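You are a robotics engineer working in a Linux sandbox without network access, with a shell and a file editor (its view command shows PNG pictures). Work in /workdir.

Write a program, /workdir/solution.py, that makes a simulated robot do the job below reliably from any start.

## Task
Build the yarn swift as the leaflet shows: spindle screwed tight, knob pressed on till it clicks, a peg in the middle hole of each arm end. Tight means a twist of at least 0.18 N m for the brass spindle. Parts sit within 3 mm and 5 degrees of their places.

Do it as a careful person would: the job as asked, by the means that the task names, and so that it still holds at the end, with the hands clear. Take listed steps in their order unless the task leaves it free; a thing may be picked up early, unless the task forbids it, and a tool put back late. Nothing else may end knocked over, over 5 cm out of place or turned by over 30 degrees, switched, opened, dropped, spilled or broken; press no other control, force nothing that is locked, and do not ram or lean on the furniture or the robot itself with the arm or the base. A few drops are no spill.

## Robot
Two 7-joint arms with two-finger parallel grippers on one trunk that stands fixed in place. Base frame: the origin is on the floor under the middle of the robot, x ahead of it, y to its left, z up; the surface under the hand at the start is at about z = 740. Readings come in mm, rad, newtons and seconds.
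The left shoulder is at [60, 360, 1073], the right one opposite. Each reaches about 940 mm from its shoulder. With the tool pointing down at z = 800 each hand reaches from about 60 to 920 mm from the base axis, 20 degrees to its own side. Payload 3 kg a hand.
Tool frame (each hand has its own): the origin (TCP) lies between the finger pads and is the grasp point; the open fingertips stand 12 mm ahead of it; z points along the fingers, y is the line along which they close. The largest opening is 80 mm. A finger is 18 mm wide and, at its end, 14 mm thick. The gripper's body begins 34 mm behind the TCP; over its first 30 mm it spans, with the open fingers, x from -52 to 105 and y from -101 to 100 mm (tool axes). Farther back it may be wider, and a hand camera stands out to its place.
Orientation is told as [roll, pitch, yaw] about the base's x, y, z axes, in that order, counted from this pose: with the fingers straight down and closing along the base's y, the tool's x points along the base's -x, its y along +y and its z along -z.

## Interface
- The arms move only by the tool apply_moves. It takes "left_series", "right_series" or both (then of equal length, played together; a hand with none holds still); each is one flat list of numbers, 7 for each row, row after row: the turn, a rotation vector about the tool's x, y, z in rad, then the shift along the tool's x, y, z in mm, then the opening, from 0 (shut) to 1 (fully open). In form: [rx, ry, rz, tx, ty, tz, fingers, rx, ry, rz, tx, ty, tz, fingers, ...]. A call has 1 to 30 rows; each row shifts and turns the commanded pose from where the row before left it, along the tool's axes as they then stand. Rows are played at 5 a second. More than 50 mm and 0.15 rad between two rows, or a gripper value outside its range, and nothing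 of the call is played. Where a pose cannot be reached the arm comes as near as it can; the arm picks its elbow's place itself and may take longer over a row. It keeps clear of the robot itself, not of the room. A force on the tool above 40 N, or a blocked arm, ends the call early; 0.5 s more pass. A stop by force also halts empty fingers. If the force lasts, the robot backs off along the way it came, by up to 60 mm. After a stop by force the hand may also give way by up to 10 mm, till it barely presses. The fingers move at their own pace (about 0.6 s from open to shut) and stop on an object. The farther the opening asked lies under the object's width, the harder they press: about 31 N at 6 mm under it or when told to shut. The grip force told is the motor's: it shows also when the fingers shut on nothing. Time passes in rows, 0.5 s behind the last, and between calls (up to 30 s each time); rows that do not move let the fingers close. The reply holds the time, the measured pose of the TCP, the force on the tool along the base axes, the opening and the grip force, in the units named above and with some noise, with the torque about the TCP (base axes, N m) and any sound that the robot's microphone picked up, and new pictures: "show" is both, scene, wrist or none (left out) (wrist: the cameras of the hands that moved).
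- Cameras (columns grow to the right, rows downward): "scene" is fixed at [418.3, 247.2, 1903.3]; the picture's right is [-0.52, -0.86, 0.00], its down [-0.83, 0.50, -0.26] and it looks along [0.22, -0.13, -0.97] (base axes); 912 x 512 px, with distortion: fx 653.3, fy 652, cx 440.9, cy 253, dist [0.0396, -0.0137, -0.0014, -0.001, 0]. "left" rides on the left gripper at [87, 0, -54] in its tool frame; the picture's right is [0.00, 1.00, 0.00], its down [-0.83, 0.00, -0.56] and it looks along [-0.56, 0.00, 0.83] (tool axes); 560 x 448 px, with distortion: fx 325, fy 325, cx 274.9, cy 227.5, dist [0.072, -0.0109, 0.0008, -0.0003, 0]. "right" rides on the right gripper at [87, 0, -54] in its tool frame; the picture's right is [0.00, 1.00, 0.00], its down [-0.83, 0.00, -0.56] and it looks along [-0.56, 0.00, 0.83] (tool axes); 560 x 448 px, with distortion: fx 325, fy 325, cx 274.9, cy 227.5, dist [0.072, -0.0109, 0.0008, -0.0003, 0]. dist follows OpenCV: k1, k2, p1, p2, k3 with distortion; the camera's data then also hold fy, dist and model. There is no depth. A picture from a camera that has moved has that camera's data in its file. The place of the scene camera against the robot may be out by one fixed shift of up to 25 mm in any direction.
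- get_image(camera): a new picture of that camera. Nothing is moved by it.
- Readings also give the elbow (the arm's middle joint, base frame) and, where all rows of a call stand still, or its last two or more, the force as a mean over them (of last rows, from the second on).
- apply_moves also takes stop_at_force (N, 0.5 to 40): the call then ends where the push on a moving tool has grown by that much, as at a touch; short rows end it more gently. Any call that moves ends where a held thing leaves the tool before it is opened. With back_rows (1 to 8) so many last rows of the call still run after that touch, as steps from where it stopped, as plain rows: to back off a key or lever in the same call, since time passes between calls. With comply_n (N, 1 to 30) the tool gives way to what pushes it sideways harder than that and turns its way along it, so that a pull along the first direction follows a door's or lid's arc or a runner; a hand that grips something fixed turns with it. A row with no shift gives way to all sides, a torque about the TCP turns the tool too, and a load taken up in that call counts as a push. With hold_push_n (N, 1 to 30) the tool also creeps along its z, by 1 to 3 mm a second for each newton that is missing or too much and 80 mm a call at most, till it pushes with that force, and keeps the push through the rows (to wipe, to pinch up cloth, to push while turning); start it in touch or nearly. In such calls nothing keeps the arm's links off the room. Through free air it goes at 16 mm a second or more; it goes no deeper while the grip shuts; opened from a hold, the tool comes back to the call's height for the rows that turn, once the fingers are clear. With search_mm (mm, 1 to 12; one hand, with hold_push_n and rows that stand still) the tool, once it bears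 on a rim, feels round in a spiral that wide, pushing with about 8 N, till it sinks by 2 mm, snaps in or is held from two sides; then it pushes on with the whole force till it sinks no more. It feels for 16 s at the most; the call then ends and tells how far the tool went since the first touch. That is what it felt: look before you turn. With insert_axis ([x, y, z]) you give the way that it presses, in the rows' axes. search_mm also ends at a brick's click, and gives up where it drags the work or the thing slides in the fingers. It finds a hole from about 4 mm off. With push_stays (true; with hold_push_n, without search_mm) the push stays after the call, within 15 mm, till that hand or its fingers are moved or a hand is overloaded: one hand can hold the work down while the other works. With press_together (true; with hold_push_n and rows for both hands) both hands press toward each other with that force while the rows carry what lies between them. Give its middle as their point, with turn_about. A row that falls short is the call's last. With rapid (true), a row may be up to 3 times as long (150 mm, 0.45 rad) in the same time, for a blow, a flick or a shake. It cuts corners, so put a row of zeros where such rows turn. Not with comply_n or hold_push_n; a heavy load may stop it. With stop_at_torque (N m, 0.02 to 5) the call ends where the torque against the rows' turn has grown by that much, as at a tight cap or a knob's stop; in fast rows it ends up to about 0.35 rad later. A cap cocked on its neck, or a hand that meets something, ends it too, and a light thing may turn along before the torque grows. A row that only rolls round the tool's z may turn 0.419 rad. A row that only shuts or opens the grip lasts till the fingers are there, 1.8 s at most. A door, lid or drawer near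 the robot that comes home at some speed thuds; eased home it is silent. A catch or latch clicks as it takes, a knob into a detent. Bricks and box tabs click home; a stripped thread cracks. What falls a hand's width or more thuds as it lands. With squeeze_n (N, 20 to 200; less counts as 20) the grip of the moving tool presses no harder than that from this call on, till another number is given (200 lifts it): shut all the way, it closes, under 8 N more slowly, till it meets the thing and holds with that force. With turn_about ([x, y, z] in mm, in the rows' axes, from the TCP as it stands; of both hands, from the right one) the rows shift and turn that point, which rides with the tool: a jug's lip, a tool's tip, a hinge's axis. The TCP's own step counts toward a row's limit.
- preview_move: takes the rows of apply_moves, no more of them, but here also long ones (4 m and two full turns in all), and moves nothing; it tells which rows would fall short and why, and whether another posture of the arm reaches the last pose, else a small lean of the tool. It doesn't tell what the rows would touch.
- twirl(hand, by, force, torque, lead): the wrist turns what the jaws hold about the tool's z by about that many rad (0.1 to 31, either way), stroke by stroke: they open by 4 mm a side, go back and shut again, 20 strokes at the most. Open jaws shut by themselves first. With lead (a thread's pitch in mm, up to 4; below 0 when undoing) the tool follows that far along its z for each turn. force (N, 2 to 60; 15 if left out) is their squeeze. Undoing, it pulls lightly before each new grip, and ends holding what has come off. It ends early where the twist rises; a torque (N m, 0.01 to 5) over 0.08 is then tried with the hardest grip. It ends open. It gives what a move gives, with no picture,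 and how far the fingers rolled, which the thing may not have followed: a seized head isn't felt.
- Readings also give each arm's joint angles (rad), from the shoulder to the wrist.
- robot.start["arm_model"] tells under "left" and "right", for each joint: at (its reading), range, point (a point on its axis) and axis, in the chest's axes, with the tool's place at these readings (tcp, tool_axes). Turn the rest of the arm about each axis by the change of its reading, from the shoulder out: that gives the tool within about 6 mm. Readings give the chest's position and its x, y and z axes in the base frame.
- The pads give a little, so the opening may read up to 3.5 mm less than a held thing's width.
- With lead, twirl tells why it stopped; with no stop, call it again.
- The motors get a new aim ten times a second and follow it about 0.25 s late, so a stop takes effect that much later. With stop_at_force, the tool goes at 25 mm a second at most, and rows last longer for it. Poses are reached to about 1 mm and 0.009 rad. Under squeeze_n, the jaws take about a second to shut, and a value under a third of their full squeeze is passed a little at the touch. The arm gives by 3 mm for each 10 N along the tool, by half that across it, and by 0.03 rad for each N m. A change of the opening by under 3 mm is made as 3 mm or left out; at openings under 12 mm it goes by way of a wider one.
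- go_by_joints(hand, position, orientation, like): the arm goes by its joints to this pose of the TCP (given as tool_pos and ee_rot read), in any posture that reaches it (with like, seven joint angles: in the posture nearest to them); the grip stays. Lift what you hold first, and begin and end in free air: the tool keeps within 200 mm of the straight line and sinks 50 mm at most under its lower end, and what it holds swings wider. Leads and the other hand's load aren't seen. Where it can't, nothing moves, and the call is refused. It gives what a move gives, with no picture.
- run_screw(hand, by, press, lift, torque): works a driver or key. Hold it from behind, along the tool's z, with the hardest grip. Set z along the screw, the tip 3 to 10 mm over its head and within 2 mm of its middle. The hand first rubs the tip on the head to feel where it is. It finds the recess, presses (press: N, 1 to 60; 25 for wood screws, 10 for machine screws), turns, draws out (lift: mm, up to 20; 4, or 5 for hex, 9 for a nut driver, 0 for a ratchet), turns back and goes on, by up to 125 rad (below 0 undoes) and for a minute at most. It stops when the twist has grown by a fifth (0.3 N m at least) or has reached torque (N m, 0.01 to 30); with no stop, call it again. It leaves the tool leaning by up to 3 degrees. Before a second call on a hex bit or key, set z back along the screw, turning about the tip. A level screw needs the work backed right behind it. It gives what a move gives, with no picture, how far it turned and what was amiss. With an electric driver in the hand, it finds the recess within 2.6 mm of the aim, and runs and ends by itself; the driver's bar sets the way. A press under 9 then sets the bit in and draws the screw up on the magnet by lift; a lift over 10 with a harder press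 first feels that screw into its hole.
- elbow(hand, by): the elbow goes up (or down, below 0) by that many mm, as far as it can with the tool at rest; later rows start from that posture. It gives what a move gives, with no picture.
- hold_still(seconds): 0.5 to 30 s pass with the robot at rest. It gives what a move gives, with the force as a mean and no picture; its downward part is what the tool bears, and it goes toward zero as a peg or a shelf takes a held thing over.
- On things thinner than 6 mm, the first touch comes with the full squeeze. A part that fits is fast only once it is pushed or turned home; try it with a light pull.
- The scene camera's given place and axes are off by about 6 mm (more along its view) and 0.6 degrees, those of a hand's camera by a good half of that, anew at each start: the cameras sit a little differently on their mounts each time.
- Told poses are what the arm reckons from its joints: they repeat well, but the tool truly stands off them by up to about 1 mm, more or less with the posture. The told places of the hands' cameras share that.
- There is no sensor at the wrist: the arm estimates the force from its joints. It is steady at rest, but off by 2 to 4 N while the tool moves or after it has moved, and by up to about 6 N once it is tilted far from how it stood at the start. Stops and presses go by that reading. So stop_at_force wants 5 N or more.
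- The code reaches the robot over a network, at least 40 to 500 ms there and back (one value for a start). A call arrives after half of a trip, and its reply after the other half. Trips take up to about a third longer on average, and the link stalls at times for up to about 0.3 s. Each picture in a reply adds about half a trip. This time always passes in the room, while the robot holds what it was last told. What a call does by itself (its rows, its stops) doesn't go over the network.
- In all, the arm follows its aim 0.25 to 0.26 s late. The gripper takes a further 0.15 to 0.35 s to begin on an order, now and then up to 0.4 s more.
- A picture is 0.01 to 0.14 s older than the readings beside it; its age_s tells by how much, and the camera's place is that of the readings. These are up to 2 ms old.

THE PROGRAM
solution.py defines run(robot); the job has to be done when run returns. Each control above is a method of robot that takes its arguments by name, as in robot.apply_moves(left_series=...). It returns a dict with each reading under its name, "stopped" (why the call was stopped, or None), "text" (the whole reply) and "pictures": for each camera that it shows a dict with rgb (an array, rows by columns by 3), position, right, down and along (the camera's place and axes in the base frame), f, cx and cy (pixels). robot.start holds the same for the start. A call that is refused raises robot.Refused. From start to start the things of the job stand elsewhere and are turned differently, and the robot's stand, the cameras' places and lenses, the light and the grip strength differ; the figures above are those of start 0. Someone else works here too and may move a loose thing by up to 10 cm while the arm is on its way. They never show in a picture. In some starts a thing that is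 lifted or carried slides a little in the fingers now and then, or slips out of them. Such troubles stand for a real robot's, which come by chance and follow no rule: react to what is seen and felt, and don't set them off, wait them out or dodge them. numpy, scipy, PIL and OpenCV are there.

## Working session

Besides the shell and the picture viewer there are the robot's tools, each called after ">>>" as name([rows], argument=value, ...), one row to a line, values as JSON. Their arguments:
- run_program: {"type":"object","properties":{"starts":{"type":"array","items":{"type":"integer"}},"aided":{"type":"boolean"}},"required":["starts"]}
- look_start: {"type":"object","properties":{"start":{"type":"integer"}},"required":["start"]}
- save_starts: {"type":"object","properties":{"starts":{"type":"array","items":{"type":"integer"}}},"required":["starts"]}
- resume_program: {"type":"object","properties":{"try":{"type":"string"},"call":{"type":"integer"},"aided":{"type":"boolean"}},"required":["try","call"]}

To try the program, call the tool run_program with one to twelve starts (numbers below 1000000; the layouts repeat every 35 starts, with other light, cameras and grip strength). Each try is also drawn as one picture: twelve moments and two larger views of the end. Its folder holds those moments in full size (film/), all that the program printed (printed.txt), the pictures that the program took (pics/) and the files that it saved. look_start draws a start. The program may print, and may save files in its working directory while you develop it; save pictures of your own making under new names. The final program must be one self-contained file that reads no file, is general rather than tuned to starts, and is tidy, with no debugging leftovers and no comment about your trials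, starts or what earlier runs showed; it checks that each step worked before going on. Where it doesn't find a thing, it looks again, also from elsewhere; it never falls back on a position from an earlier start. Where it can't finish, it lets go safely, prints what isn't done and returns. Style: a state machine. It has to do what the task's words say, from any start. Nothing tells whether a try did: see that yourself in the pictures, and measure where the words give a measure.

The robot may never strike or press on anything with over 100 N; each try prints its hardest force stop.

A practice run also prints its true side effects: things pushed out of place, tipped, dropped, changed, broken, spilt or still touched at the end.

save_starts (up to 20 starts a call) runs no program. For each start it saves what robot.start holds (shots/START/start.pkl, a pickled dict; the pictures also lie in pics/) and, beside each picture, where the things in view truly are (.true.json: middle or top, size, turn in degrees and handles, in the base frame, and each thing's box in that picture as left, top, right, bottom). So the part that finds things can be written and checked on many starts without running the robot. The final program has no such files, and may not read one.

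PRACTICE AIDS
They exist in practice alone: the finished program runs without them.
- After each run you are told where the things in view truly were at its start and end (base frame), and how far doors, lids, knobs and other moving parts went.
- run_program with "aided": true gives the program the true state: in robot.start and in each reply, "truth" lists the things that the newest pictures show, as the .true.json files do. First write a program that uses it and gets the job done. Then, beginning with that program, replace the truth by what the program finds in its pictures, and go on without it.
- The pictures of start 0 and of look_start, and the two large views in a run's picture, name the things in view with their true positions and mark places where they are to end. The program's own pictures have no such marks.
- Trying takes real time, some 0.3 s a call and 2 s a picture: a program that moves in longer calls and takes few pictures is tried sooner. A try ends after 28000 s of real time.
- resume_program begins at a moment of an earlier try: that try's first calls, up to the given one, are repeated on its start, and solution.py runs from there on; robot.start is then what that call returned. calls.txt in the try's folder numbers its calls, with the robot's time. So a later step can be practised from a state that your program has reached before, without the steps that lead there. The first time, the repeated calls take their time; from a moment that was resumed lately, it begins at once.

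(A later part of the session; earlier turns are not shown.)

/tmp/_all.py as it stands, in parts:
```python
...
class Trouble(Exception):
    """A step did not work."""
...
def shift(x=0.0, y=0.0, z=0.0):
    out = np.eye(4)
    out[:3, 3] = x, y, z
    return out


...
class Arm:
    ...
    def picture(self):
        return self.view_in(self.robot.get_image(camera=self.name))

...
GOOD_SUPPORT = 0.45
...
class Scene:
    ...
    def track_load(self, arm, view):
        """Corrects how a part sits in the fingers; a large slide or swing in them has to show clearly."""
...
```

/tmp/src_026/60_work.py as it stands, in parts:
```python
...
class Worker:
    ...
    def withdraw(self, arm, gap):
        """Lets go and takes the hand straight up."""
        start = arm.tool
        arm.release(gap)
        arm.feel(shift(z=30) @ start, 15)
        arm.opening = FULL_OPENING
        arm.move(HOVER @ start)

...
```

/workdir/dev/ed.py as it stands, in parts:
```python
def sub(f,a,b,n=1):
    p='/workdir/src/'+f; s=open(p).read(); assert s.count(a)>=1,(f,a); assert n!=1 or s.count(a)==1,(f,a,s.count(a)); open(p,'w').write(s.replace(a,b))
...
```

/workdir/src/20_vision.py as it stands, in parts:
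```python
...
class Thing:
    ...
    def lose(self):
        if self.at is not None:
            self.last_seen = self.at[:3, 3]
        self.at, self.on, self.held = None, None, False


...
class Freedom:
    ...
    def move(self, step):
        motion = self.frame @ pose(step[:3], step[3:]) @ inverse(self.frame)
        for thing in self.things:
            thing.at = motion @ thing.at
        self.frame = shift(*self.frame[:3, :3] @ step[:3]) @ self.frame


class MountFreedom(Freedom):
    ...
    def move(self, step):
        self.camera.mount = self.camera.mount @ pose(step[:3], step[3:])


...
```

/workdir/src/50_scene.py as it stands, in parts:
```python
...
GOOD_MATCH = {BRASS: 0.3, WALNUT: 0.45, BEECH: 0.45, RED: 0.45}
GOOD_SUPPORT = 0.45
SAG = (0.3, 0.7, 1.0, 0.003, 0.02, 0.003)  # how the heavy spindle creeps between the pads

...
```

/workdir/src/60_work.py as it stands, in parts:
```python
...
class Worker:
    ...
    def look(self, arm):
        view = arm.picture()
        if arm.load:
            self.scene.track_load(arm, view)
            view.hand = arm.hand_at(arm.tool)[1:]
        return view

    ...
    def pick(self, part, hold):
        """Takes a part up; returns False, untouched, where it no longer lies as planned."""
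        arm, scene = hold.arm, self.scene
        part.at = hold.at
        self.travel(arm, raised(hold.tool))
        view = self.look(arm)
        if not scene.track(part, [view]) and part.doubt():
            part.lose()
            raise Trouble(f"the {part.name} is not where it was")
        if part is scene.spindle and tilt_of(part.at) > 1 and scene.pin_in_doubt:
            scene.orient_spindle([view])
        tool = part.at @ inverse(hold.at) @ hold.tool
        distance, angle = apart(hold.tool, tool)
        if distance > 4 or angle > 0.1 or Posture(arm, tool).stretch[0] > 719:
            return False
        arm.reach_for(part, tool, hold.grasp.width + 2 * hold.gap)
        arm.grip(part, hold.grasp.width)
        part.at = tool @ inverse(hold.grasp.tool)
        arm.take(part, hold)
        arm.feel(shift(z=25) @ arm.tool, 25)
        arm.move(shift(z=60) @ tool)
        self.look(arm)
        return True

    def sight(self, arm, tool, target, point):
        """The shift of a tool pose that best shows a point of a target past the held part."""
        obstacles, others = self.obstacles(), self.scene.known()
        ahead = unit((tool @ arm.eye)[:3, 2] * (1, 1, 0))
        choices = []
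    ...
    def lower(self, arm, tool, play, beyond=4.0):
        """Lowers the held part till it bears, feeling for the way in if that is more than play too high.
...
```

```bash
cd /workdir/dev; python3 - <<'E'
from ed import *
sub('60_work.py','''        arm.move(shift(z=60) @ tool)
        self.look(arm)
        return True
''','''        arm.move(shift(z=60) @ tool)
        if scene.track_load(arm, arm.picture()) < GOOD_SUPPORT and part in scene.bars:
            self.lower(arm, tool, np.inf)
            arm.withdraw(hold.gap)
            part.lose()
            raise Trouble(f"the {part.name} does not sit in the fingers as planned")
        return True
''')
sub('60_work.py','''returns False, untouched, where it no longer lies as planned."""''','''returns False, untouched, where it no longer lies as planned.

        A bar that turns out to be held at the wrong place goes straight back down.
        """''')
E
cd ..; cat src/20_vision.py src/25_finding.py
```

```text
# ---------------------------------------------------------------- pictures

class Thing:
    """A shape at a pose, which is None while it is not found; on is the thing that it sits in."""

    def __init__(self, name, shape, at=None):
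        self.name, self.shape, self.at, self.on = name, shape, at, None
        self.last_seen, self.held, self.doubted = np.array([700.0, 0.0, 740.0]), False, None

    def doubt(self):
        """Whether a view that fails to show it counts: not where a search has cleared that doubt before."""
        before, self.doubted = self.doubted, self.at
        return before is None or apart(before, self.at)[0] > 2.5

    def lose(self):
        if self.at is not None:
            self.last_seen = self.at[:3, 3]
        self.at, self.on, self.held = None, None, False


def finger(side):
    shank = ((8, -7), (16, -7), (27, -26), (10, -26), (10, -36), (27, -36))
    return Shape(PLASTIC, [box((-9.5, 9.5), (0, side * 9), (-7, 12), RUBBER),
                           box((-9.5, 9.5), (side * 9, side * 14.5), (-7, 12), PLASTIC),
                           Solid([(x, side * y, z) for x in (-11, 11) for y, z in shank], PLASTIC)])


FINGERS = {side: finger(side) for side in (1, -1)}


def fingers_at(tool, width):
    return [Thing("finger", shape, tool @ shift(y=side * width / 2)) for side, shape in FINGERS.items()]


class Camera:
    """What is learnt about a hand camera: how it sits on its mount, and the table's tint."""

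    def __init__(self):
        self.mount = np.eye(4)
        self.table_tint = np.zeros(3, np.float32)

    def learn_tint(self, views):
        """The table is the coolest of the colours that fill much of the pictures."""
        tints = np.vstack([view.raw_tint()[:view.height * 2 // 3:3, ::3].reshape(-1, 3) for view in views if view.camera is self])
        warmth = tints[:, 0] + tints[:, 1]
        self.table_tint = np.median(tints[warmth < np.percentile(warmth, 20) + 0.1], axis=0)


class View:
    """One picture, with the place of its camera; hand lists the fingers and what they held."""

    def __init__(self, picture, camera, hand):
        self.camera, self.hand = camera, hand
        self.rgb = picture["rgb"].astype(np.float32)
        self.height, self.width = self.rgb.shape[:2]
        self.focal = np.array([picture["f"], picture.get("fy", picture["f"])])
        self.centre = np.array([picture["cx"], picture["cy"]])
        self.lens = np.array(picture.get("dist", np.zeros(5)), float)
        axes = np.array([picture["right"], picture["down"], picture["along"]]).T
        self.told = pose(picture["position"], Rotation.from_matrix(axes).as_rotvec())
        self.jitter = np.eye(4)

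    def raw_tint(self):
        logs = np.log(cv2.GaussianBlur(self.rgb, (0, 0), 0.7) + 8)
        return np.dstack([logs[..., 0] - logs[..., 1], logs[..., 1] - logs[..., 2], logs.mean(2)])

    @cached_property
    def tint(self):
        """Each pixel's tint against that of the bare table."""
        tint = self.raw_tint() - self.camera.table_tint
        bare = abs(tint[..., :2]).max(2) < 0.06
        if bare.mean() > 0.05:
            tint[..., 2] -= np.median(tint[..., 2][bare])
        return tint

    @property
    def at(self):
        return self.told @ self.camera.mount @ self.jitter

    def imagined(self, told, hand):
        """The same camera at another place, to work out what it would show."""
        other = copy.copy(self)
        other.told, other.hand, other.jitter = told, hand, np.eye(4)
        return other

    def pixels(self, points):
        """Pixels of base-frame points; those out of the lens's range land far outside."""
        seen = carry(inverse(self.at), points)
        x, y = seen[..., 0] / np.maximum(seen[..., 2], 1), seen[..., 1] / np.maximum(seen[..., 2], 1)
        k1, k2, p1, p2, k3 = self.lens
        r2 = np.minimum(x * x + y * y, 1.6)
        gain = 1 + r2 * (k1 + r2 * (k2 + r2 * k3))
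        bent = np.stack([x * gain + 2 * p1 * x * y + p2 * (r2 + 2 * x * x),
                         y * gain + 2 * p2 * x * y + p1 * (r2 + 2 * y * y)], -1)
        return np.where(seen[..., 2:] > 1, np.clip(bent, -9, 9), 9) * self.focal + self.centre

    def rays(self, pixels):
        matrix = np.array([[self.focal[0], 0, self.centre[0]], [0, self.focal[1], self.centre[1]], [0, 0, 1]])
        plain = cv2.undistortPoints(np.array(pixels, float).reshape(-1, 1, 2), matrix, self.lens)[:, 0]
        return unit(np.c_[plain, np.ones(len(plain))] @ self.at[:3, :3].T)

    def on_level(self, pixels, z):
        rays, eye = self.rays(pixels), self.at[:3, 3]
        return eye + rays * ((z - eye[2]) / np.minimum(rays[:, 2], -1e-3))[:, None]

    def shows(self, pixels, margin=0):
        return ((pixels > margin) & (pixels < np.array([self.width, self.height]) - 1 - margin)).all(-1)

    def first_met(self, rays, things):
        """Depth and stuff of the nearest thing along each ray."""
        depth, stuff = np.full(len(rays), np.inf), np.full(len(rays), TABLE)
        for thing in (*things, *self.hand):
            back = inverse(thing.at)
            own_depth, own_stuff = thing.shape.depth_along(carry(back, self.at[:3, 3]), rays @ back[:3, :3].T)
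            nearer = own_depth < depth
            depth[nearer], stuff[nearer] = own_depth[nearer], own_stuff[nearer]
        return depth, stuff

    def sees(self, points, things):
        lines = points - self.at[:3, 3]
        return self.shows(self.pixels(points), 10) & (self.first_met(unit(lines), things)[0] > np.linalg.norm(lines, axis=1))

    def cover(self, things):
        """A mask of the pixels that the things and the fingers hide, with a small rim."""
        pixels = np.stack(np.meshgrid(np.arange(1.5, self.width, 4), np.arange(1.5, self.height, 4)), -1)
        hidden = np.isfinite(self.first_met(self.rays(pixels), things)[0]).reshape(pixels.shape[:2])
        hidden = cv2.resize(hidden.astype(np.uint8), (self.width, self.height), interpolation=cv2.INTER_NEAREST)
        return cv2.dilate(hidden, np.ones((7, 7), np.uint8)) > 0

    def likeness(self, stuff):
        """From -1 to 1, how much each pixel looks like the stuff."""
        red, yellow, shade = np.moveaxis(self.tint, 2, 0)
        warmth = red + yellow
        if stuff == TABLE:
            return np.clip((0.15 - abs(warmth)) / 0.05, -1, 1)
        if stuff == YARN:
            return np.clip((-0.25 - red) / 0.1, -1, 1)
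        if stuff == PAPER:
            return np.clip(np.minimum(warmth - 0.11, 0.45 - warmth) / 0.05, -1, 1)
        own = {BEECH: (shade + 0.5) / 0.2, WALNUT: (-0.2 - shade) / 0.2,
               RED: (red - np.minimum(0.16 + 0.75 * yellow, 0.5 + 0.15 * yellow)) / 0.08,
               BRASS: (np.minimum(0.75 * yellow - 0.05, 0.27 + 0.16 * yellow) - red) / 0.08}[stuff]
        if stuff == BRASS:  # bridges the highlight
            own = cv2.morphologyEx(np.where(warmth > 0.22, own, -1), cv2.MORPH_CLOSE, np.ones((15, 15), np.uint8))
        return np.minimum(np.clip((warmth - 0.22) / 0.1, -1, 1), np.clip(own, -0.4, 1))


def sample(image, pixels):
    pixels = np.asarray(pixels, np.float32)
    return cv2.remap(image, pixels[..., 0], pixels[..., 1], cv2.INTER_LINEAR, borderMode=cv2.BORDER_REPLICATE)


class Edges:
    """The edge points of one thing that one view should show, and where within reach it has them.

    A lenient search takes any step for the edge, since glare can reverse the expected one.
    """

    def __init__(self, view, thing, scene, reach=0, lenient=False):
        self.view, self.thing = view, thing
        rows = thing.shape.outline(carry(inverse(thing.at), view.at[:3, 3]))
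        places = carry(thing.at, rows[:, :3])
        pixels = view.pixels(places)
        keep = view.shows(pixels, reach + 4)
        rows, places, pixels = rows[keep], places[keep], pixels[keep]
        along = unit(view.pixels(carry(thing.at, rows[:, :3] + 0.1 * rows[:, 3:6])) - pixels)
        outward = np.where(rows[:, 13:] >= 0, rows[:, 9:12], rows[:, 6:9] + rows[:, 9:12])
        outward = view.pixels(carry(thing.at, rows[:, :3] + 0.1 * outward)) - pixels
        across = along[:, ::-1] * (1, -1)
        across *= np.where((across * outward).sum(1, keepdims=True) < 0, -1, 1)
        inside, outside = rows[:, 12].astype(int), rows[:, 13].astype(int)
        keep = np.zeros(len(rows), bool)
        if len(rows):
            probes = pixels + across * np.array([0, -2.5, 1.5, 4])[:, None, None]
            depth, stuff = view.first_met(view.rays(probes), scene)
            depth, stuff = depth.reshape(4, -1), stuff.reshape(4, -1)
            distance = np.linalg.norm(places - view.at[:3, 3], axis=1)
            bounding = (stuff[1] == inside) & (stuff[2] == stuff[3]) & (stuff[2] != inside) & (depth[2] > distance - 8)
            keep = (depth[0] > distance - 2) & np.where(outside >= 0, abs(depth - distance).max(0) < 10, bounding)
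            outside = np.where(outside >= 0, outside, stuff[2])
        self.shaded = (thing.at[2, :3] @ rows[keep, 6:9].T < -0.9) | (thing.at[2, :3] @ rows[keep, 9:12].T < -0.9)
        self.local, self.across = rows[keep, :3], across[keep]
        self.pixels, self.found = pixels[keep], np.zeros(keep.sum(), bool)
        if keep.any() and reach:
            self.search(along[keep], inside[keep], outside[keep], reach, lenient)

    def search(self, along, inside, outside, reach, lenient):
        """Takes the step of the expected tint across each edge point, then centres on it."""
        offsets = np.arange(-reach - 1.5, reach + 1.51, 0.5)
        tints = self.across_edge(self.view.tint, self.pixels, offsets, along) * (1, 1, 0.3)
        steps = tints[:, 6:] - tints[:, :-6]
        expected = (TINTS[outside] - TINTS[inside]) * (1, 1, 0.3)
        size = np.linalg.norm(expected, axis=1)
        strength = (steps * unit(expected)[:, None]).sum(2)
        shiny = (np.isin(inside, METALS) | np.isin(outside, METALS)) & (size < 0.7)
        strength = np.maximum(strength, np.where(shiny, 0.8, 0.6 * lenient)[:, None] * np.linalg.norm(steps, axis=2))
        needed = np.where(inside == BORE, 0.04, np.maximum((0.08 if lenient else 0.13) * size, 0.05))
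        offsets = offsets[3:-3]
        best = (strength * np.exp(-0.4 * (offsets / reach) ** 2)).argmax(1)
        self.found = (strength[np.arange(len(best)), best] > needed) & (best > 0) & (best < len(offsets) - 1)
        self.pixels = self.pixels + self.across * offsets[best, None]
        offsets = np.arange(-2, 2.01, 0.5)
        for _ in range(2):
            colours = self.across_edge(self.view.rgb, self.pixels, offsets, along)
            change, beyond = colours[:, -1:] - colours[:, :1], unit(colours[:, -1:])
            change -= (self.shaded & (inside != WALNUT))[:, None, None] * beyond * (change * beyond).sum(2, keepdims=True)
            slopes = (np.diff(colours, axis=1) * unit(change)).sum(2)
            weights = np.maximum(slopes, 0) ** 2 + 1e-9
            self.pixels = self.pixels + self.across * (weights @ (offsets[1:] - 0.25) / weights.sum(1))[:, None]

    def across_edge(self, image, pixels, offsets, along):
        line = pixels[:, None] + self.across[:, None] * offsets[:, None]
        return sum(sample(image, line + side * along[:, None]) for side in (-0.8, 0, 0.8)) / 3

    def misses(self):
        return ((self.pixels - self.view.pixels(carry(self.thing.at, self.local))) * self.across).sum(1)

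    def agreeing(self):
        distances = np.linalg.norm(carry(self.thing.at, self.local) - self.view.at[:3, 3], axis=1)
        tolerance = np.clip(0.6 * self.view.focal[0] / distances, 1, 2)
        return self.found & (abs(self.misses()) < tolerance + self.shaded)

    def slopes(self, frame):
        """How each point moves across its edge when it is shifted and turned in frame's axes."""
        camera = self.view.at
        places = carry(self.thing.at, self.local)
        seen = carry(inverse(camera), places)
        pull = self.across * self.view.focal / seen[:, 2:]
        pull = np.c_[pull, -(pull * seen[:, :2]).sum(1) / seen[:, 2]] @ camera[:3, :3].T @ frame[:3, :3]
        return np.c_[pull, np.cross(carry(inverse(frame), places), pull)]


class Freedom:
    """Lets a fit shift and turn things together in the axes of a frame, each way by its spread."""

    def __init__(self, things, spread, frame):
        self.things, self.spread, self.frame = things, np.array(spread, float), frame
        self.moved = np.zeros(6)

    def slopes(self, edges):
        return edges.slopes(self.frame) if edges.thing in self.things else None

    def move(self, step):
        motion = self.frame @ pose(step[:3], step[3:]) @ inverse(self.frame)
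        for thing in self.things:
            thing.at = motion @ thing.at
        self.frame = shift(*self.frame[:3, :3] @ step[:3]) @ self.frame


class MountFreedom(Freedom):
    """Lets a fit change how a camera sits on its hand."""

    def __init__(self, camera):
        super().__init__((), (3, 3, 3, 0.01, 0.01, 0.01), None)
        self.camera = camera
        self.moved = np.r_[camera.mount[:3, 3], turn_of(camera.mount)]

    def slopes(self, edges):
        return -edges.slopes(edges.view.at) if edges.view.camera is self.camera else None

    def move(self, step):
        self.camera.mount = self.camera.mount @ pose(step[:3], step[3:])


class JitterFreedom(Freedom):
    """Lets a fit allow for the arm's own error at one picture."""

    def __init__(self, view):
        super().__init__((), (0.3, 0.3, 0.3, 0.0007, 0.0007, 0.0007), None)
        self.view = view
        self.moved = np.r_[view.jitter[:3, 3], turn_of(view.jitter)]

    def slopes(self, edges):
        return -edges.slopes(self.view.at) if edges.view is self.view else None

    def move(self, step):
        self.view.jitter = self.view.jitter @ pose(step[:3], step[3:])


def sliding(*things):
    """The freedom of things that stand or lie on the table."""
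    return Freedom(things, (30, 30, 0, 0, 0, 0.3), shift(*things[0].at[:3, 3]))


def fit(views, things, freedoms, scene, reaches, lenient=False):
    """Moves what is free until the things' edges match the views; returns the last edges."""
    spread = np.concatenate([freedom.spread for freedom in freedoms])
    for reach in reaches:
        all_edges = [Edges(view, thing, scene, reach, lenient and reach < 3) for view in views for thing in things]
        all_edges = [edges for edges in all_edges if len(edges.found)]
        for tolerance in np.geomspace(reach, reach / 4, 4):
            normal = np.eye(len(spread))
            pull = -np.concatenate([freedom.moved for freedom in freedoms]) / np.maximum(spread, 1e-9) * (spread > 0)
            for edges in all_edges:
                blocks = [(i, freedom.slopes(edges)) for i, freedom in enumerate(freedoms)]
                blocks = [(i, slopes) for i, slopes in blocks if slopes is not None]
                if blocks:
                    columns = np.concatenate([np.arange(6) + 6 * i for i, _ in blocks])
                    slopes = np.hstack([slopes for _, slopes in blocks]) * spread[columns]
                    misses = edges.misses()
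                    weights = edges.found * np.where(edges.shaded, 0.2, 1) / (1 + (misses / tolerance) ** 2) ** 1.5
                    normal[np.ix_(columns, columns)] += slopes.T @ (slopes * weights[:, None])
                    pull[columns] += slopes.T @ (misses * weights)
            steps = (np.linalg.solve(normal, pull) * spread).reshape(-1, 6)
            for freedom, step in zip(freedoms, steps):
                freedom.move(step)
                freedom.moved = freedom.moved + step
    return all_edges


def agreement(all_edges, *things, within=np.inf):
    """The share of the things' expected edge points that the views bear out, and their number."""
    flags = [edges.agreeing()[abs(edges.local[:, 0]) < within] for edges in all_edges if edges.thing in things]
    count = sum(map(len, flags))
    return sum(flag.sum() for flag in flags) / (count + 5), count


def support(all_edges):
    """The share of the edge points that bear a pose out, taken the level way in which it is least."""
    expected, agreeing = 2 * np.eye(2), np.eye(2)
    for edges in all_edges:
        ways = unit(edges.slopes(np.eye(4))[:, :2])
        expected += ways.T @ ways
        agreeing += ways.T @ (ways * edges.agreeing()[:, None])
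    return np.linalg.eigvals(np.linalg.solve(expected, agreeing)).real.min()


def vagueness(all_edges, point):
    """How far off, per pixel of error, the edge points could leave a point that moves with them."""
    slopes = np.vstack([edges.slopes(shift(*point))[~edges.shaded][:, (0, 1, 5)] for edges in all_edges])
    return math.sqrt(np.linalg.eigvalsh(np.linalg.inv(slopes.T @ slopes + np.diag([0.01, 0.01, 100]))[:2, :2]).max())

# ---------------------------------------------------------------- finding things on the table

CELL = 3.0
PLAN = np.stack(np.meshgrid(np.arange(300, 1200, CELL), np.arange(-900, 900, CELL), [0.0], indexing="ij"), -1)[:, :, 0]
WITHIN_REACH = PLAN[..., 0] < 1080


def plan_view(views, covers, stuff, level):
    """From -1 to 1, how much each cell of a level plane looks like the stuff; 0 where unseen."""
    total, count = np.zeros(PLAN.shape[:2], np.float32), np.zeros(PLAN.shape[:2], np.float32)
    for view, cover in zip(views, covers):
        pixels = cv2.resize(view.pixels(PLAN[2::5, 2::5] + level * UP), PLAN.shape[1::-1])
        seen = view.shows(pixels) & (sample(cover.astype(np.float32), pixels) < 0.5)
        total += seen * sample(view.likeness(stuff), pixels)
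        count += seen
    return total / (count + 0.3)


def peaks(evidence, length, width, count):
    """The best places (x, y, yaw) for a rectangle that is filled, and bare around."""
    reach = int((math.hypot(length, width) / 2 + 14) / CELL)
    x, y = np.mgrid[-reach:reach + 1, -reach:reach + 1] * CELL
    best, best_yaw = np.full(evidence.shape, -np.inf, np.float32), np.zeros(evidence.shape, np.float32)
    for yaw in np.linspace(0, PI, int(length / 7) if length > 1.3 * width else 1, endpoint=False):
        beyond = np.maximum(abs(x * math.cos(yaw) + y * math.sin(yaw)) - length / 2,
                            abs(y * math.cos(yaw) - x * math.sin(yaw)) - width / 2)
        inside, rim = beyond < 0, (beyond > 4) & (beyond < 14)
        filled, ringed = (cv2.filter2D(evidence, -1, mask / mask.sum(), borderType=cv2.BORDER_CONSTANT)
                          for mask in (inside, rim))
        score = np.minimum(filled - 0.6 * ringed, 4 * filled)
        best_yaw[score > best] = yaw
        best = np.maximum(best, score)
    found = []
    while len(found) < count and best.max() > 0.3:
        cell = np.unravel_index(best.argmax(), best.shape)
        found.append((*PLAN[cell][:2], best_yaw[cell]))
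        near = abs(carry(inverse(flat(*PLAN[cell], best_yaw[cell])), PLAN))
        best[(near[..., 0] < 0.7 * length) & (near[..., 1] < 0.7 * width)] = -1
    return found


class Table:
    """The table top: its height, and how far each cell lies inside its edge."""

    def __init__(self, z):
        self.z = z
        self.inset = np.zeros(PLAN.shape[:2], np.float32)
        self.left, self.right = 900.0, -900.0

    def trace(self, views):
        bare = plan_view(views, [view.cover(()) for view in views], TABLE, self.z) > 0.2
        bare = cv2.morphologyEx(bare.astype(np.uint8), cv2.MORPH_OPEN, np.ones((9, 9), np.uint8))
        outline = max(cv2.findContours(bare, cv2.RETR_EXTERNAL, cv2.CHAIN_APPROX_SIMPLE)[0], key=cv2.contourArea)
        top = cv2.fillConvexPoly(np.zeros_like(bare), cv2.convexHull(outline), 1)
        self.inset = cv2.distanceTransform(np.pad(top, 1), cv2.DIST_L2, 3)[1:-1, 1:-1] * CELL
        self.right, self.left = np.percentile(PLAN[top > 0][:, 1], (0.5, 99.5))

    def parking(self, side):
        """Where the hand of the left (1) or right (-1) side waits, with its upper arm upright."""
        return tool_at((450, np.clip(432 * side, self.right + 115, self.left - 115), self.z + 215))

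    def spots(self):
        """Points spread over the top."""
        spots = PLAN[60::70, 30::75].reshape(-1, 3) + self.z * UP
        return list(spots[self.inset_at(spots) > 0])

    def inset_at(self, points):
        cells = np.round((np.asarray(points)[..., :2] - PLAN[0, 0, :2]) / CELL).astype(int)
        cells = np.clip(cells, 0, np.array(self.inset.shape) - 1)
        return self.inset[cells[..., 0], cells[..., 1]]


def best_views(views, thing, scene, count):
    """The views that show the most of a thing's edges at the largest size."""
    sizes = [len(Edges(view, thing, [*scene, thing]).found) / np.linalg.norm(view.at[:3, 3] - thing.at[:3, 3])
             for view in views]
    return [views[i] for i in np.argsort(sizes)[::-1][:count] if sizes[i] > 0]


def filling(views, thing, scene):
    """From -1 to 1, how much the pixels inside a thing's outline look like its stuff."""
    values = [np.zeros(3)]
    for view in views:
        pixels = view.pixels(carry(thing.at, thing.shape.core))
        pixels = pixels[view.shows(pixels, 2)]
        if len(pixels):
            rays = view.rays(pixels)
            depth, stuff = view.first_met(rays, [thing])
            pixels = pixels[(stuff == thing.shape.stuff) & (depth < view.first_met(rays, scene)[0])]
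        if len(pixels):
            values.append(sample(view.likeness(thing.shape.stuff), pixels[None])[0])
    return np.concatenate(values).mean()


def try_pose(views, shape, at, scene, reaches=(8, 4, 2), leaning=False):
    """Fits a shape from a guessed pose; returns how well it matches, and the fitted pose."""
    trial = Thing("trial", shape, at)
    freedom = Freedom([trial], (30, 30, 5, 0.1, 0.1, 0.3), shift(*at[:3, 3])) if leaning else sliding(trial)
    all_edges = fit(views, [trial], [freedom], [*scene, trial], reaches)
    share = agreement(all_edges, trial)[0]
    if isinstance(shape, Bar):
        share *= 0.4 + 0.6 * agreement(all_edges, trial, within=22)[0]
    return share * np.clip(0.5 + filling(views, trial, scene), 0, 1), trial.at


def propped(shape, at, scene, table):
    """The pose in which a shape comes to rest on the things in its way; None where there are none."""
    points = np.vstack([carry(thing.at, thing.shape.skin) for thing in scene])
    if shape.gap_to(carry(inverse(at), points), 1).min() > -1.5:
        return None
    for _ in range(3):
        middle, corners = carry(at, shape.core.mean(0)), carry(at, shape.corners)
        far_below = middle - 1e4 * UP
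        underside = shape.depth_along(carry(inverse(at), far_below), unit(points - far_below) @ at[:3, :3])[0]
        lacking = np.linalg.norm(points - far_below, axis=1) - underside
        places = np.r_[points[lacking > -50], corners] - middle
        lacking = np.r_[lacking[lacking > -50], table.z - corners[:, 2]]
        lift, along_x, along_y = linprog((1, 0, 0), -np.c_[np.ones(len(places)), places[:, :2]], -lacking,
                                         bounds=((None, None), (-0.2, 0.2), (-0.2, 0.2))).x
        at = pose(middle + lift * UP, (along_y, -along_x, 0)) @ shift(*-middle) @ at
    return at


def search(views, shape, scene, table, rests, may_lean=False, level=0.0):
    """Looks for a shape anywhere on the table, or at a level above it; returns (score, pose), best first."""
    covers = [view.cover([thing for thing in scene if not level or thing.shape.stuff == shape.stuff]) for view in views]
    reaches = (16, 8, 4, 2) if isinstance(shape, Turned) else (8, 4, 2)
    matches = []
    for rest in rests:
        trust = 1.0 if rest is rests[0] else 0.85
        evidence = plan_view(views, covers, shape.stuff, table.z + level + rest.height / 2)
        for x, y, yaw in peaks(np.where((table.inset > 0) & WITHIN_REACH, evidence, -0.5), rest.length, rest.width, 3):
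            guesses = [flat(x, y, table.z + level, yaw + 2 * PI * i / rest.yaws) @ rest.at for i in range(rest.yaws)]
            chosen = best_views(views, Thing("trial", shape, guesses[0]), scene, 4)
            for guess in guesses if chosen else ():
                score, at = try_pose(chosen, shape, guess, scene, reaches)
                matches.append((trust * score, at))
                at = propped(shape, at, scene, table) if may_lean else None
                if at is not None:
                    score, at = try_pose(chosen, shape, at, scene, (16, 8, 4, 2), True)
                    matches.append((0.9 * trust * score, at))
    return sorted(matches, key=lambda match: -match[0])


def pin_contrast(views, at, scene):
    """How clearly a rod shows where the outer half of the spindle's long pin would be."""
    contrasts, body = [], Thing("body", Shape(BRASS, [solid for solid in SPINDLE.solids if solid.stuff == BRASS]), at)
    for view in views:
        line = carry(at, np.outer(np.arange(50, 61, 1.0), UP))
        across = unit(np.cross(at[:3, 2], line[0] - view.at[:3, 3]))
        offsets = np.arange(-7, 7.1, 0.5)
        points = line[:, None] + offsets[:, None] * across
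        pixels = view.pixels(points)
        distance = np.linalg.norm(line[0] - view.at[:3, 3])
        if not view.shows(pixels, 2).all():
            continue
        rays = view.rays(pixels[::5, ::4])
        if (view.first_met(rays, scene)[0] > distance).all() and (view.first_met(rays, [body])[0] > 1e4).all():
            profile = np.median(sample(view.tint, pixels), axis=0)
            ends = profile[:4].mean(0), profile[-4:].mean(0)
            beyond = np.maximum(profile - np.maximum(*ends), np.minimum(*ends) - profile).clip(0)
            contrasts.append(np.linalg.norm(beyond[abs(offsets) < 3.5] * (3, 3, 1), axis=1).mean())
    return np.median(contrasts) if contrasts else None
```

```bash
cd /workdir; cat src/30_reach.py src/35_plan.py
```

```text
# ---------------------------------------------------------------- reach and clearance

UPPER_ARM_LENGTH, FOREARM_LENGTH, FOREARM_KINK = 326.6, 392.8, 0.212
WRIST_BEHIND, WRIST_ASIDE = 207.0, 88.0
# Balls that enclose the wrist, with a margin: offsets along the forearm and along the hinge, and radius.
WRIST_BALLS = np.array([(0, 0, 66), (0, 70, 66), (-90, 85, 50), (-150, 10, 66)])


class Posture:
    """How an arm with its elbow up stands for each of a stack of tool poses."""

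    def __init__(self, arm, tools):
        tools = np.asarray(tools).reshape(-1, 4, 4)
        fingers = tools[:, :3, 2]
        flange = tools[:, :3, 3] - WRIST_BEHIND * fingers
        self.wrist = flange
        for _ in range(3):
            line = self.wrist - arm.shoulder
            self.stretch = np.linalg.norm(line, axis=1)
            opposite = (FOREARM_LENGTH ** 2 + self.stretch ** 2 - UPPER_ARM_LENGTH ** 2) / (2 * FOREARM_LENGTH * self.stretch)
            dip = (np.arccos(np.clip(opposite, -1, 1)) + FOREARM_KINK - np.arcsin(line[:, 2] / self.stretch))[:, None]
            outward = unit(line * (1, 1, 0))
            self.forearm = np.cos(dip) * outward - np.sin(dip) * UP
            aside = unit((self.forearm * fingers).sum(1, keepdims=True) * fingers - self.forearm)
            self.wrist = flange + WRIST_ASIDE * aside
        self.hinge = np.cross(fingers, aside)
        self.bend = (fingers * (-np.sin(dip) * outward - np.cos(dip) * UP)).sum(1)
        roll = -np.arctan2((aside * tools[:, :3, 1]).sum(1), (aside * tools[:, :3, 0]).sum(1))
        middle = arm.roll_range.mean()
        self.roll = middle + wrap(roll - middle)
        self.roll_left = np.ptp(arm.roll_range) / 2 - abs(self.roll - middle)

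    def possible(self):
        """Whether work can be done there, with some reach to spare for corrections."""
        return (self.stretch < 717.5) & (self.stretch > 250) & (self.bend > 0.08) & (self.roll_left > 0.2)

    def passable(self):
        return (self.stretch < 721) & (self.stretch > 240) & (self.bend > 0.01) & (self.roll_left > 0.06)

    def strain(self):
        return (np.interp(self.stretch, (685, 705, 717), (0, 1, 5)) + np.clip(0.7 - self.roll_left, 0, None) * 3
                + np.clip(0.35 - self.bend, 0, None) * 5)


GRIPPER = Shape(PLASTIC, [box((-25, 25), (-104, 104), (-140, -31), PLASTIC),
                          box((-55, -20), (-19, 19), (-79, -41), PLASTIC),
                          box((20, 116), (-19, 19), (-84, -44), PLASTIC),
                          Solid(np.r_[52 * circle(12) - 100 * UP, 52 * circle(12) - 295 * UP], PLASTIC)])


class Obstacles:
    """Points on everything that a hand, and what it holds, has to keep clear of."""

    def __init__(self, things, table):
        self.points = np.vstack([np.zeros((0, 3))] + [carry(thing.at, thing.shape.skin) for thing in things])
        self.table = table

    def clearance(self, things, within=12.0, floating=()):
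        """The least gap from the things to the obstacles, the walls and the table."""
        least = within
        for thing in things:
            corners = carry(thing.at, thing.shape.corners)
            low, high = corners.min(0), corners.max(0)
            least = min(least, low[1] - self.table.right + 5, self.table.left - high[1] + 5)
            if thing not in floating:
                least = min(least, low[2] - self.table.z)
            near = self.points[((self.points > low - within) & (self.points < high + within)).all(1)]
            if len(near) and least > -2:
                least = min(least, thing.shape.gap_to(carry(inverse(thing.at), near), within).min())
        return least

    def clear_of_arm(self, arm, tool):
        """Whether the wrist keeps well away from all this, and from where the other hand waits."""
        posture, radii = Posture(arm, tool), WRIST_BALLS[:, 2]
        middles = posture.wrist + WRIST_BALLS[:, :2] @ np.r_[posture.forearm, posture.hinge]
        tall = self.points[self.points[:, 2] > (middles[:, 2] - radii).min()]
        gaps = (middles[:, 2] - self.table.z, middles[:, 1] - self.table.right + 15, self.table.left + 15 - middles[:, 1],
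                *np.linalg.norm(tall[:, None] - middles, axis=2))
        own = np.r_[middles, carry(tool, np.outer((0, -120, -260), UP))][:, :2]
        other = self.table.parking(-arm.side)[:2, 3]
        return (gaps > radii).all() and -arm.side * tool[1, 3] < 220 and np.linalg.norm(own - other, axis=1).min() > 215

    def room(self, arm, tool, width):
        """The widest gap beside each pad that a hand has at a grasp (0: none), and a cost of crowding."""
        body = self.clearance([Thing("gripper", GRIPPER, tool)])
        if body > 1 and self.clear_of_arm(arm, tool):
            for gap, margin, cost in ((10, 5, 0), (6, 3, 0.7), (3.5, 1.5, 2.5), (2, 0.7, 6)):
                fingers = fingers_at(tool, width + 2 * gap)
                if lowest(fingers) < self.table.z + 1.5:
                    break
                if self.clearance(fingers, margin + 1, fingers) > margin:
                    return gap, cost + (12 - body) / 3
        return 0, np.inf


def gripper_at(tool, opening):
    return [Thing("gripper", GRIPPER, tool), *fingers_at(tool, opening)]


def lowest(things):
    return min(carry(thing.at, thing.shape.corners)[:, 2].min() for thing in things)

# ---------------------------------------------------------------- planning grasps

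# One way for an arm to have a part in its fingers: the poses of tool and part, and the room beside each pad.
Hold = namedtuple("Hold", "cost arm grasp tool at gap")
STAGING_COST = 7.0


def holds(keys, shape, at, obstacles, askew=(0.0,)):
    """The best hold on a shape at a pose for each pair of arm and grasp that has one.

    Fingers that come askew by an angle turn the part into line as they shut.
    """
    found = {}
    skews = np.array([about("z", angle) for angle in askew])
    skew = np.repeat(np.abs(askew), len(shape.spins))
    for arm in dict.fromkeys(arm for arm, _ in keys):
        grasps = [grasp for owner, grasp in keys if owner is arm]
        square = at @ shape.spins @ np.array([grasp.tool for grasp in grasps])[:, None]
        tools = np.tile(square, (1, len(askew), 1, 1))
        tools[..., :3, :3] = np.repeat(skews, len(shape.spins), 0)[:, :3, :3] @ tools[..., :3, :3]
        posture, cant = Posture(arm, tools), abs(tools[..., 2, 1])
        usable = (posture.possible() & Posture(arm, raised(tools)).possible()).reshape(cant.shape)
        usable &= (tools[..., 2, 2] < 0.05) & (cant < (0.75 if isinstance(shape, Bar) else 0.3))
        strain = (posture.strain() + 0.25 * abs(posture.roll)).reshape(cant.shape) + 1 + tools[..., 2, 2] + 10 * (cant + skew)
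        for g, grasp in enumerate(grasps):
            best = None
            for i in sorted(np.flatnonzero(usable[g]), key=strain[g].__getitem__):
                cost = grasp.cost + strain[g, i]
                if best and best.cost <= cost:
                    break
                gap, crowding = obstacles.room(arm, tools[g, i], grasp.width + 35 * skew[i])
                if gap and (not best or cost + crowding < best.cost):
                    spun = at @ shape.spins[i % len(shape.spins)]
                    best = Hold(cost + crowding, arm, grasp, tools[g, i], spun, gap + 17.5 * skew[i])
            if best:
                found[arm, grasp] = best
    return found


def best_pair(first, second):
    """The cheapest two holds, one from each place, with the same arm and grasp."""
    pairs = [(hold.cost + second[key].cost - hold.grasp.cost, hold, second[key])
             for key, hold in first.items() if key in second]
    return min(pairs, key=lambda pair: pair[0], default=(np.inf, None, None))


def open_spots(arms, obstacles, reach, count):
    """Bare spots on the table that the arms reach easily, the roomiest first and well spread."""
    spots = PLAN[::8, ::8].reshape(-1, 3) + obstacles.table.z * UP
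    distances = np.array([np.linalg.norm((spots - arm.shoulder)[:, :2], axis=1) for arm in arms])
    keep = (distances.min(0) < 720) & (obstacles.table.inset_at(spots) > 60)
    spots, distances = spots[keep], distances[:, keep]
    room = np.minimum(cKDTree(obstacles.points[:, :2]).query(spots[:, :2])[0], obstacles.table.inset_at(spots))
    merit = np.minimum(room, reach + 60) - 0.15 * np.clip(distances - 680, 0, 200).sum(0)
    chosen = []
    for spot in spots[np.argsort(-merit)]:
        if len(chosen) < count and all(np.linalg.norm(spot - other) > 60 for other in chosen):
            chosen.append(spot)
    return chosen


def stages(arms, shape, obstacles):
    """Poses on the table at which a part may be put down to be gripped anew."""
    for spot in open_spots(arms, obstacles, np.linalg.norm(shape.corners, axis=1).max(), 14):
        for rest in shape.rests[:1 if isinstance(shape, Bar) else 2]:
            turns = 1 if isinstance(shape, Turned) and tilt_of(rest.at) < 0.1 else 8
            for yaw in np.arange(turns) * (PI if isinstance(shape, Bar) else 2 * PI) / turns:
                part = Thing("staged", shape, flat(*spot, yaw) @ rest.at)
                on_table = obstacles.table.inset_at(carry(part.at, shape.corners)).min() > 20
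                if on_table and obstacles.clearance([part], floating=[part]) > 10:
                    yield part.at


def plan_carry(arms, thing, goal, obstacles, reserved, held=None, regrip=False):
    """The first carry on a part's way to its goal: hold at the start, hold at the end, end pose.

    For a regrip, or where no grasp serves at both places, the part goes by way of stages on the
    table, which keep clear of what is reserved as well.  A part in a hand starts from that hold.
    The carry of an overturned bar has no end, for the bar has to change hands first.
    """
    shape = thing.shape
    keys = list(itertools.product(arms, shape.grasps))
    at_start = {(held.arm, held.grasp): held} if held else holds(keys, shape, thing.at, obstacles)
    if not at_start:
        at_start = holds(list(itertools.product(arms, shape.far_grasps)), shape, thing.at, obstacles, np.arange(-4, 5) / 10)
    at_goal = holds([key for key in keys if key[1].firm], shape, goal, obstacles)
    if not at_start or not at_goal:
        return None
    if all(grasp.quarters for _, grasp in at_start):
        return min(at_start.values(), key=lambda hold: hold.cost), None, None
    cost, pick, place = best_pair(at_start, at_goal)
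    best = cost + 100 * regrip, pick, place, goal
    floor = min(hold.cost for hold in at_start.values()) + min(hold.cost for hold in at_goal.values()) + STAGING_COST
    halfway = []
    for stage in stages(arms, shape, reserved):
        if best[0] < floor + 2 + len(halfway) / 15:
            break
        at_stage = holds([*at_start | at_goal], shape, stage, obstacles)
        cost, pick, place = best_pair(at_start, at_stage)
        halfway.append((cost, pick, place, stage))
        cost += best_pair(at_stage, at_goal)[0] + STAGING_COST
        if cost < best[0]:
            best = cost, pick, place, stage
    if not np.isfinite(best[0]):
        changed = [way for way in halfway if abs(way[3][2, 2] - thing.at[2, 2]) > 0.5 and way[1]]
        best = min(changed or halfway, key=lambda way: way[0], default=best)
    return best[1:] if np.isfinite(best[0]) else None


def plan_meeting(giver, taker, others, table):
    """Where one hand can pass an overturned bar on by a face nearer its top: its pose, the other's hold."""
    shape, quarters = giver.load.shape, giver.hold.grasp.quarters
    keys = [(taker, grasp) for grasp in shape.grasps if abs(grasp.quarters) < abs(quarters)]
    obstacles, ways = Obstacles(others, table), []
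    for x, height, swivel, yaw in itertools.product((560, 630, 700), (120, 170, 220), (0, 0.3, -0.3), (0, PI)):
        at = flat(x, 0, table.z + height, swivel) @ about("x", -giver.side * PI / 4) @ about("z", yaw) @ shape.rests[quarters].at
        tool = at @ inverse(giver.in_hand)
        posture, hand = Posture(giver, tool), giver.hand_at(tool)
        if posture.possible()[0] and obstacles.clearance(hand, 26) > 25 and obstacles.clear_of_arm(giver, tool):
            for hold in holds(keys, shape, at, Obstacles(others + hand[:3], table)).values():
                ways.append((hold.cost + posture.strain()[0] + height / 50 + 5 * abs(swivel), tool, hold))
    if not ways:
        raise Trouble(f"the hands cannot meet to turn the {giver.load.name} over")
    return min(ways, key=lambda way: way[0])[1:]


def plan_drag(arms, part, obstacles):
    """How shut fingertips can slide a part nearer and into the open: arm, tool pose on top of it, shift."""
    pieces = [carry(part.at, solid.corners) for solid in part.shape.solids]
    tops = np.array([(*corners.mean(0)[:2], corners[:, 2].max()) for corners in pieces])
    ways = []
    for arm, top, lean in itertools.product(arms, tops[tops[:, 2] > tops[:, 2].max() - 1], np.arange(0, 1.1, 0.15)):
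        tool = tool_at((0, 0, 0), math.atan2(*(top - arm.shoulder)[1::-1]), -lean)
        tool = shift(*top - carry(tool, (-9.5 * (lean > 0), 0, 12))) @ tool
        for step in 65 * circle(12):
            path = [shift(*share * step) @ tool for share in (0, 0.5, 1)]
            if Posture(arm, [raised(tool), *path]).possible().all() and all(obstacles.room(arm, there, 0)[0] for there in path):
                moved = [Thing("moved", part.shape, shift(*share * step) @ part.at) for share in (0.3, 0.6, 1)]
                room = sum(obstacles.clearance([thing], 15, moved) for thing in moved)
                distance = np.linalg.norm((top + step - arm.shoulder)[:2])
                if obstacles.table.inset_at(moved[-1].at[:3, 3]) > 50:
                    ways.append((max(distance, 700) / 10 - room / 5 + 2 * lean, arm, tool, step))
    if not ways:
        raise Trouble(f"no hand gets at the {part.name}")
    return min(ways, key=lambda way: way[0])[1:]


def choose_site(arms, foot, others, table, former):
    """The pose of the lower foot at which the swift has the most room and both arms reach it."""
    points = np.vstack([carry(thing.at, thing.shape.skin) for thing in others])
    low = cKDTree(points[:, :2])
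    tall = cKDTree(points[points[:, 2] > table.z + 45][:, :2])
    here = [(*foot.at[:2, 3], yaw_of(foot.at))]
    sites = np.array(here + list(itertools.product(range(440, 760, 15), range(-300, 300, 15), np.arange(12) * PI / 12)))
    middles = sites[:, :2]
    spokes = sites[:, 2, None] + np.arange(4) * PI / 2
    spokes = np.stack([np.cos(spokes), np.sin(spokes)], -1)
    feet = middles[:, None, None] + spokes[:, :, None] * np.array([0, 30, 60, 85, 100])[:, None]
    holes = middles[:, None] + 110 * spokes
    room = low.query(feet, distance_upper_bound=120)[0].min((1, 2)) - 23
    reach = [np.linalg.norm(middles - arm.shoulder[:2], axis=1) for arm in arms]
    peg_reach = np.linalg.norm(holes - arms[-1].shoulder[:2], axis=2).max(1)
    cost = (np.clip(50 - room, 0, None) / 10 + (room < 8) * 100
            + np.interp(tall.query(middles)[0], (0, 165, 190, 290), (100, 20, 6.7, 0))
            + np.clip(80 - table.inset_at(holes).min(1), 0, None) / 10 + (table.inset_at(holes).min(1) < 12) * 100
            + sum(np.clip(distance - 710, 0, None) for distance in reach) / 15
            + np.clip(peg_reach - 750, 0, None) / 10)
    cost[0] -= 2 if former is None else 6
    x, y, yaw = sites[cost.argmin()]
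    return flat(x, y, table.z, yaw)
```

```bash
cd /workdir/runs; for f in $(grep -l 'on_pass' */log.txt | tail -14); do echo $f $(grep -B3 -m1 'on_pass' $f | grep ' load ' | cut -c1-30); done; cd ..; ./mk; grep -c '' solution.py; grep -n "open(\|pickle\|truth\|import" solution.py
```

```text
031_start19/log.txt load lower arm 0.43 d(tool)
040_start185/log.txt load upper arm 0.86 d(tool)
040_start206/log.txt load lower arm 0.89 d(tool)
041_start236/log.txt load upper arm 0.87 d(tool)
041_start237/log.txt load lower arm 0.92 d(tool)
2149
7:import contextlib
8:import copy
9:import itertools
10:import math
11:import re
12:from collections import Counter, namedtuple
13:from enum import Enum, auto
14:from functools import cached_property
16:import cv2
17:import numpy as np
18:from numpy.linalg import inv as inverse
19:from scipy.optimize import linprog
20:from scipy.spatial import ConvexHull, cKDTree
21:from scipy.spatial.transform import Rotation
```

```bash
cd /workdir/dev; python3 - <<'E'
from ed import *
sub('60_work.py','arm.picture()) < GOOD_SUPPORT and','arm.picture()) < POOR_MATCH and')
sub('50_scene.py','GOOD_SUPPORT = 0.45\n','GOOD_SUPPORT, POOR_MATCH = 0.45, 0.35\n')
E
cd ..; ./mk; cp solution.py dev/plain_043.py
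```

```text
(no output)
```

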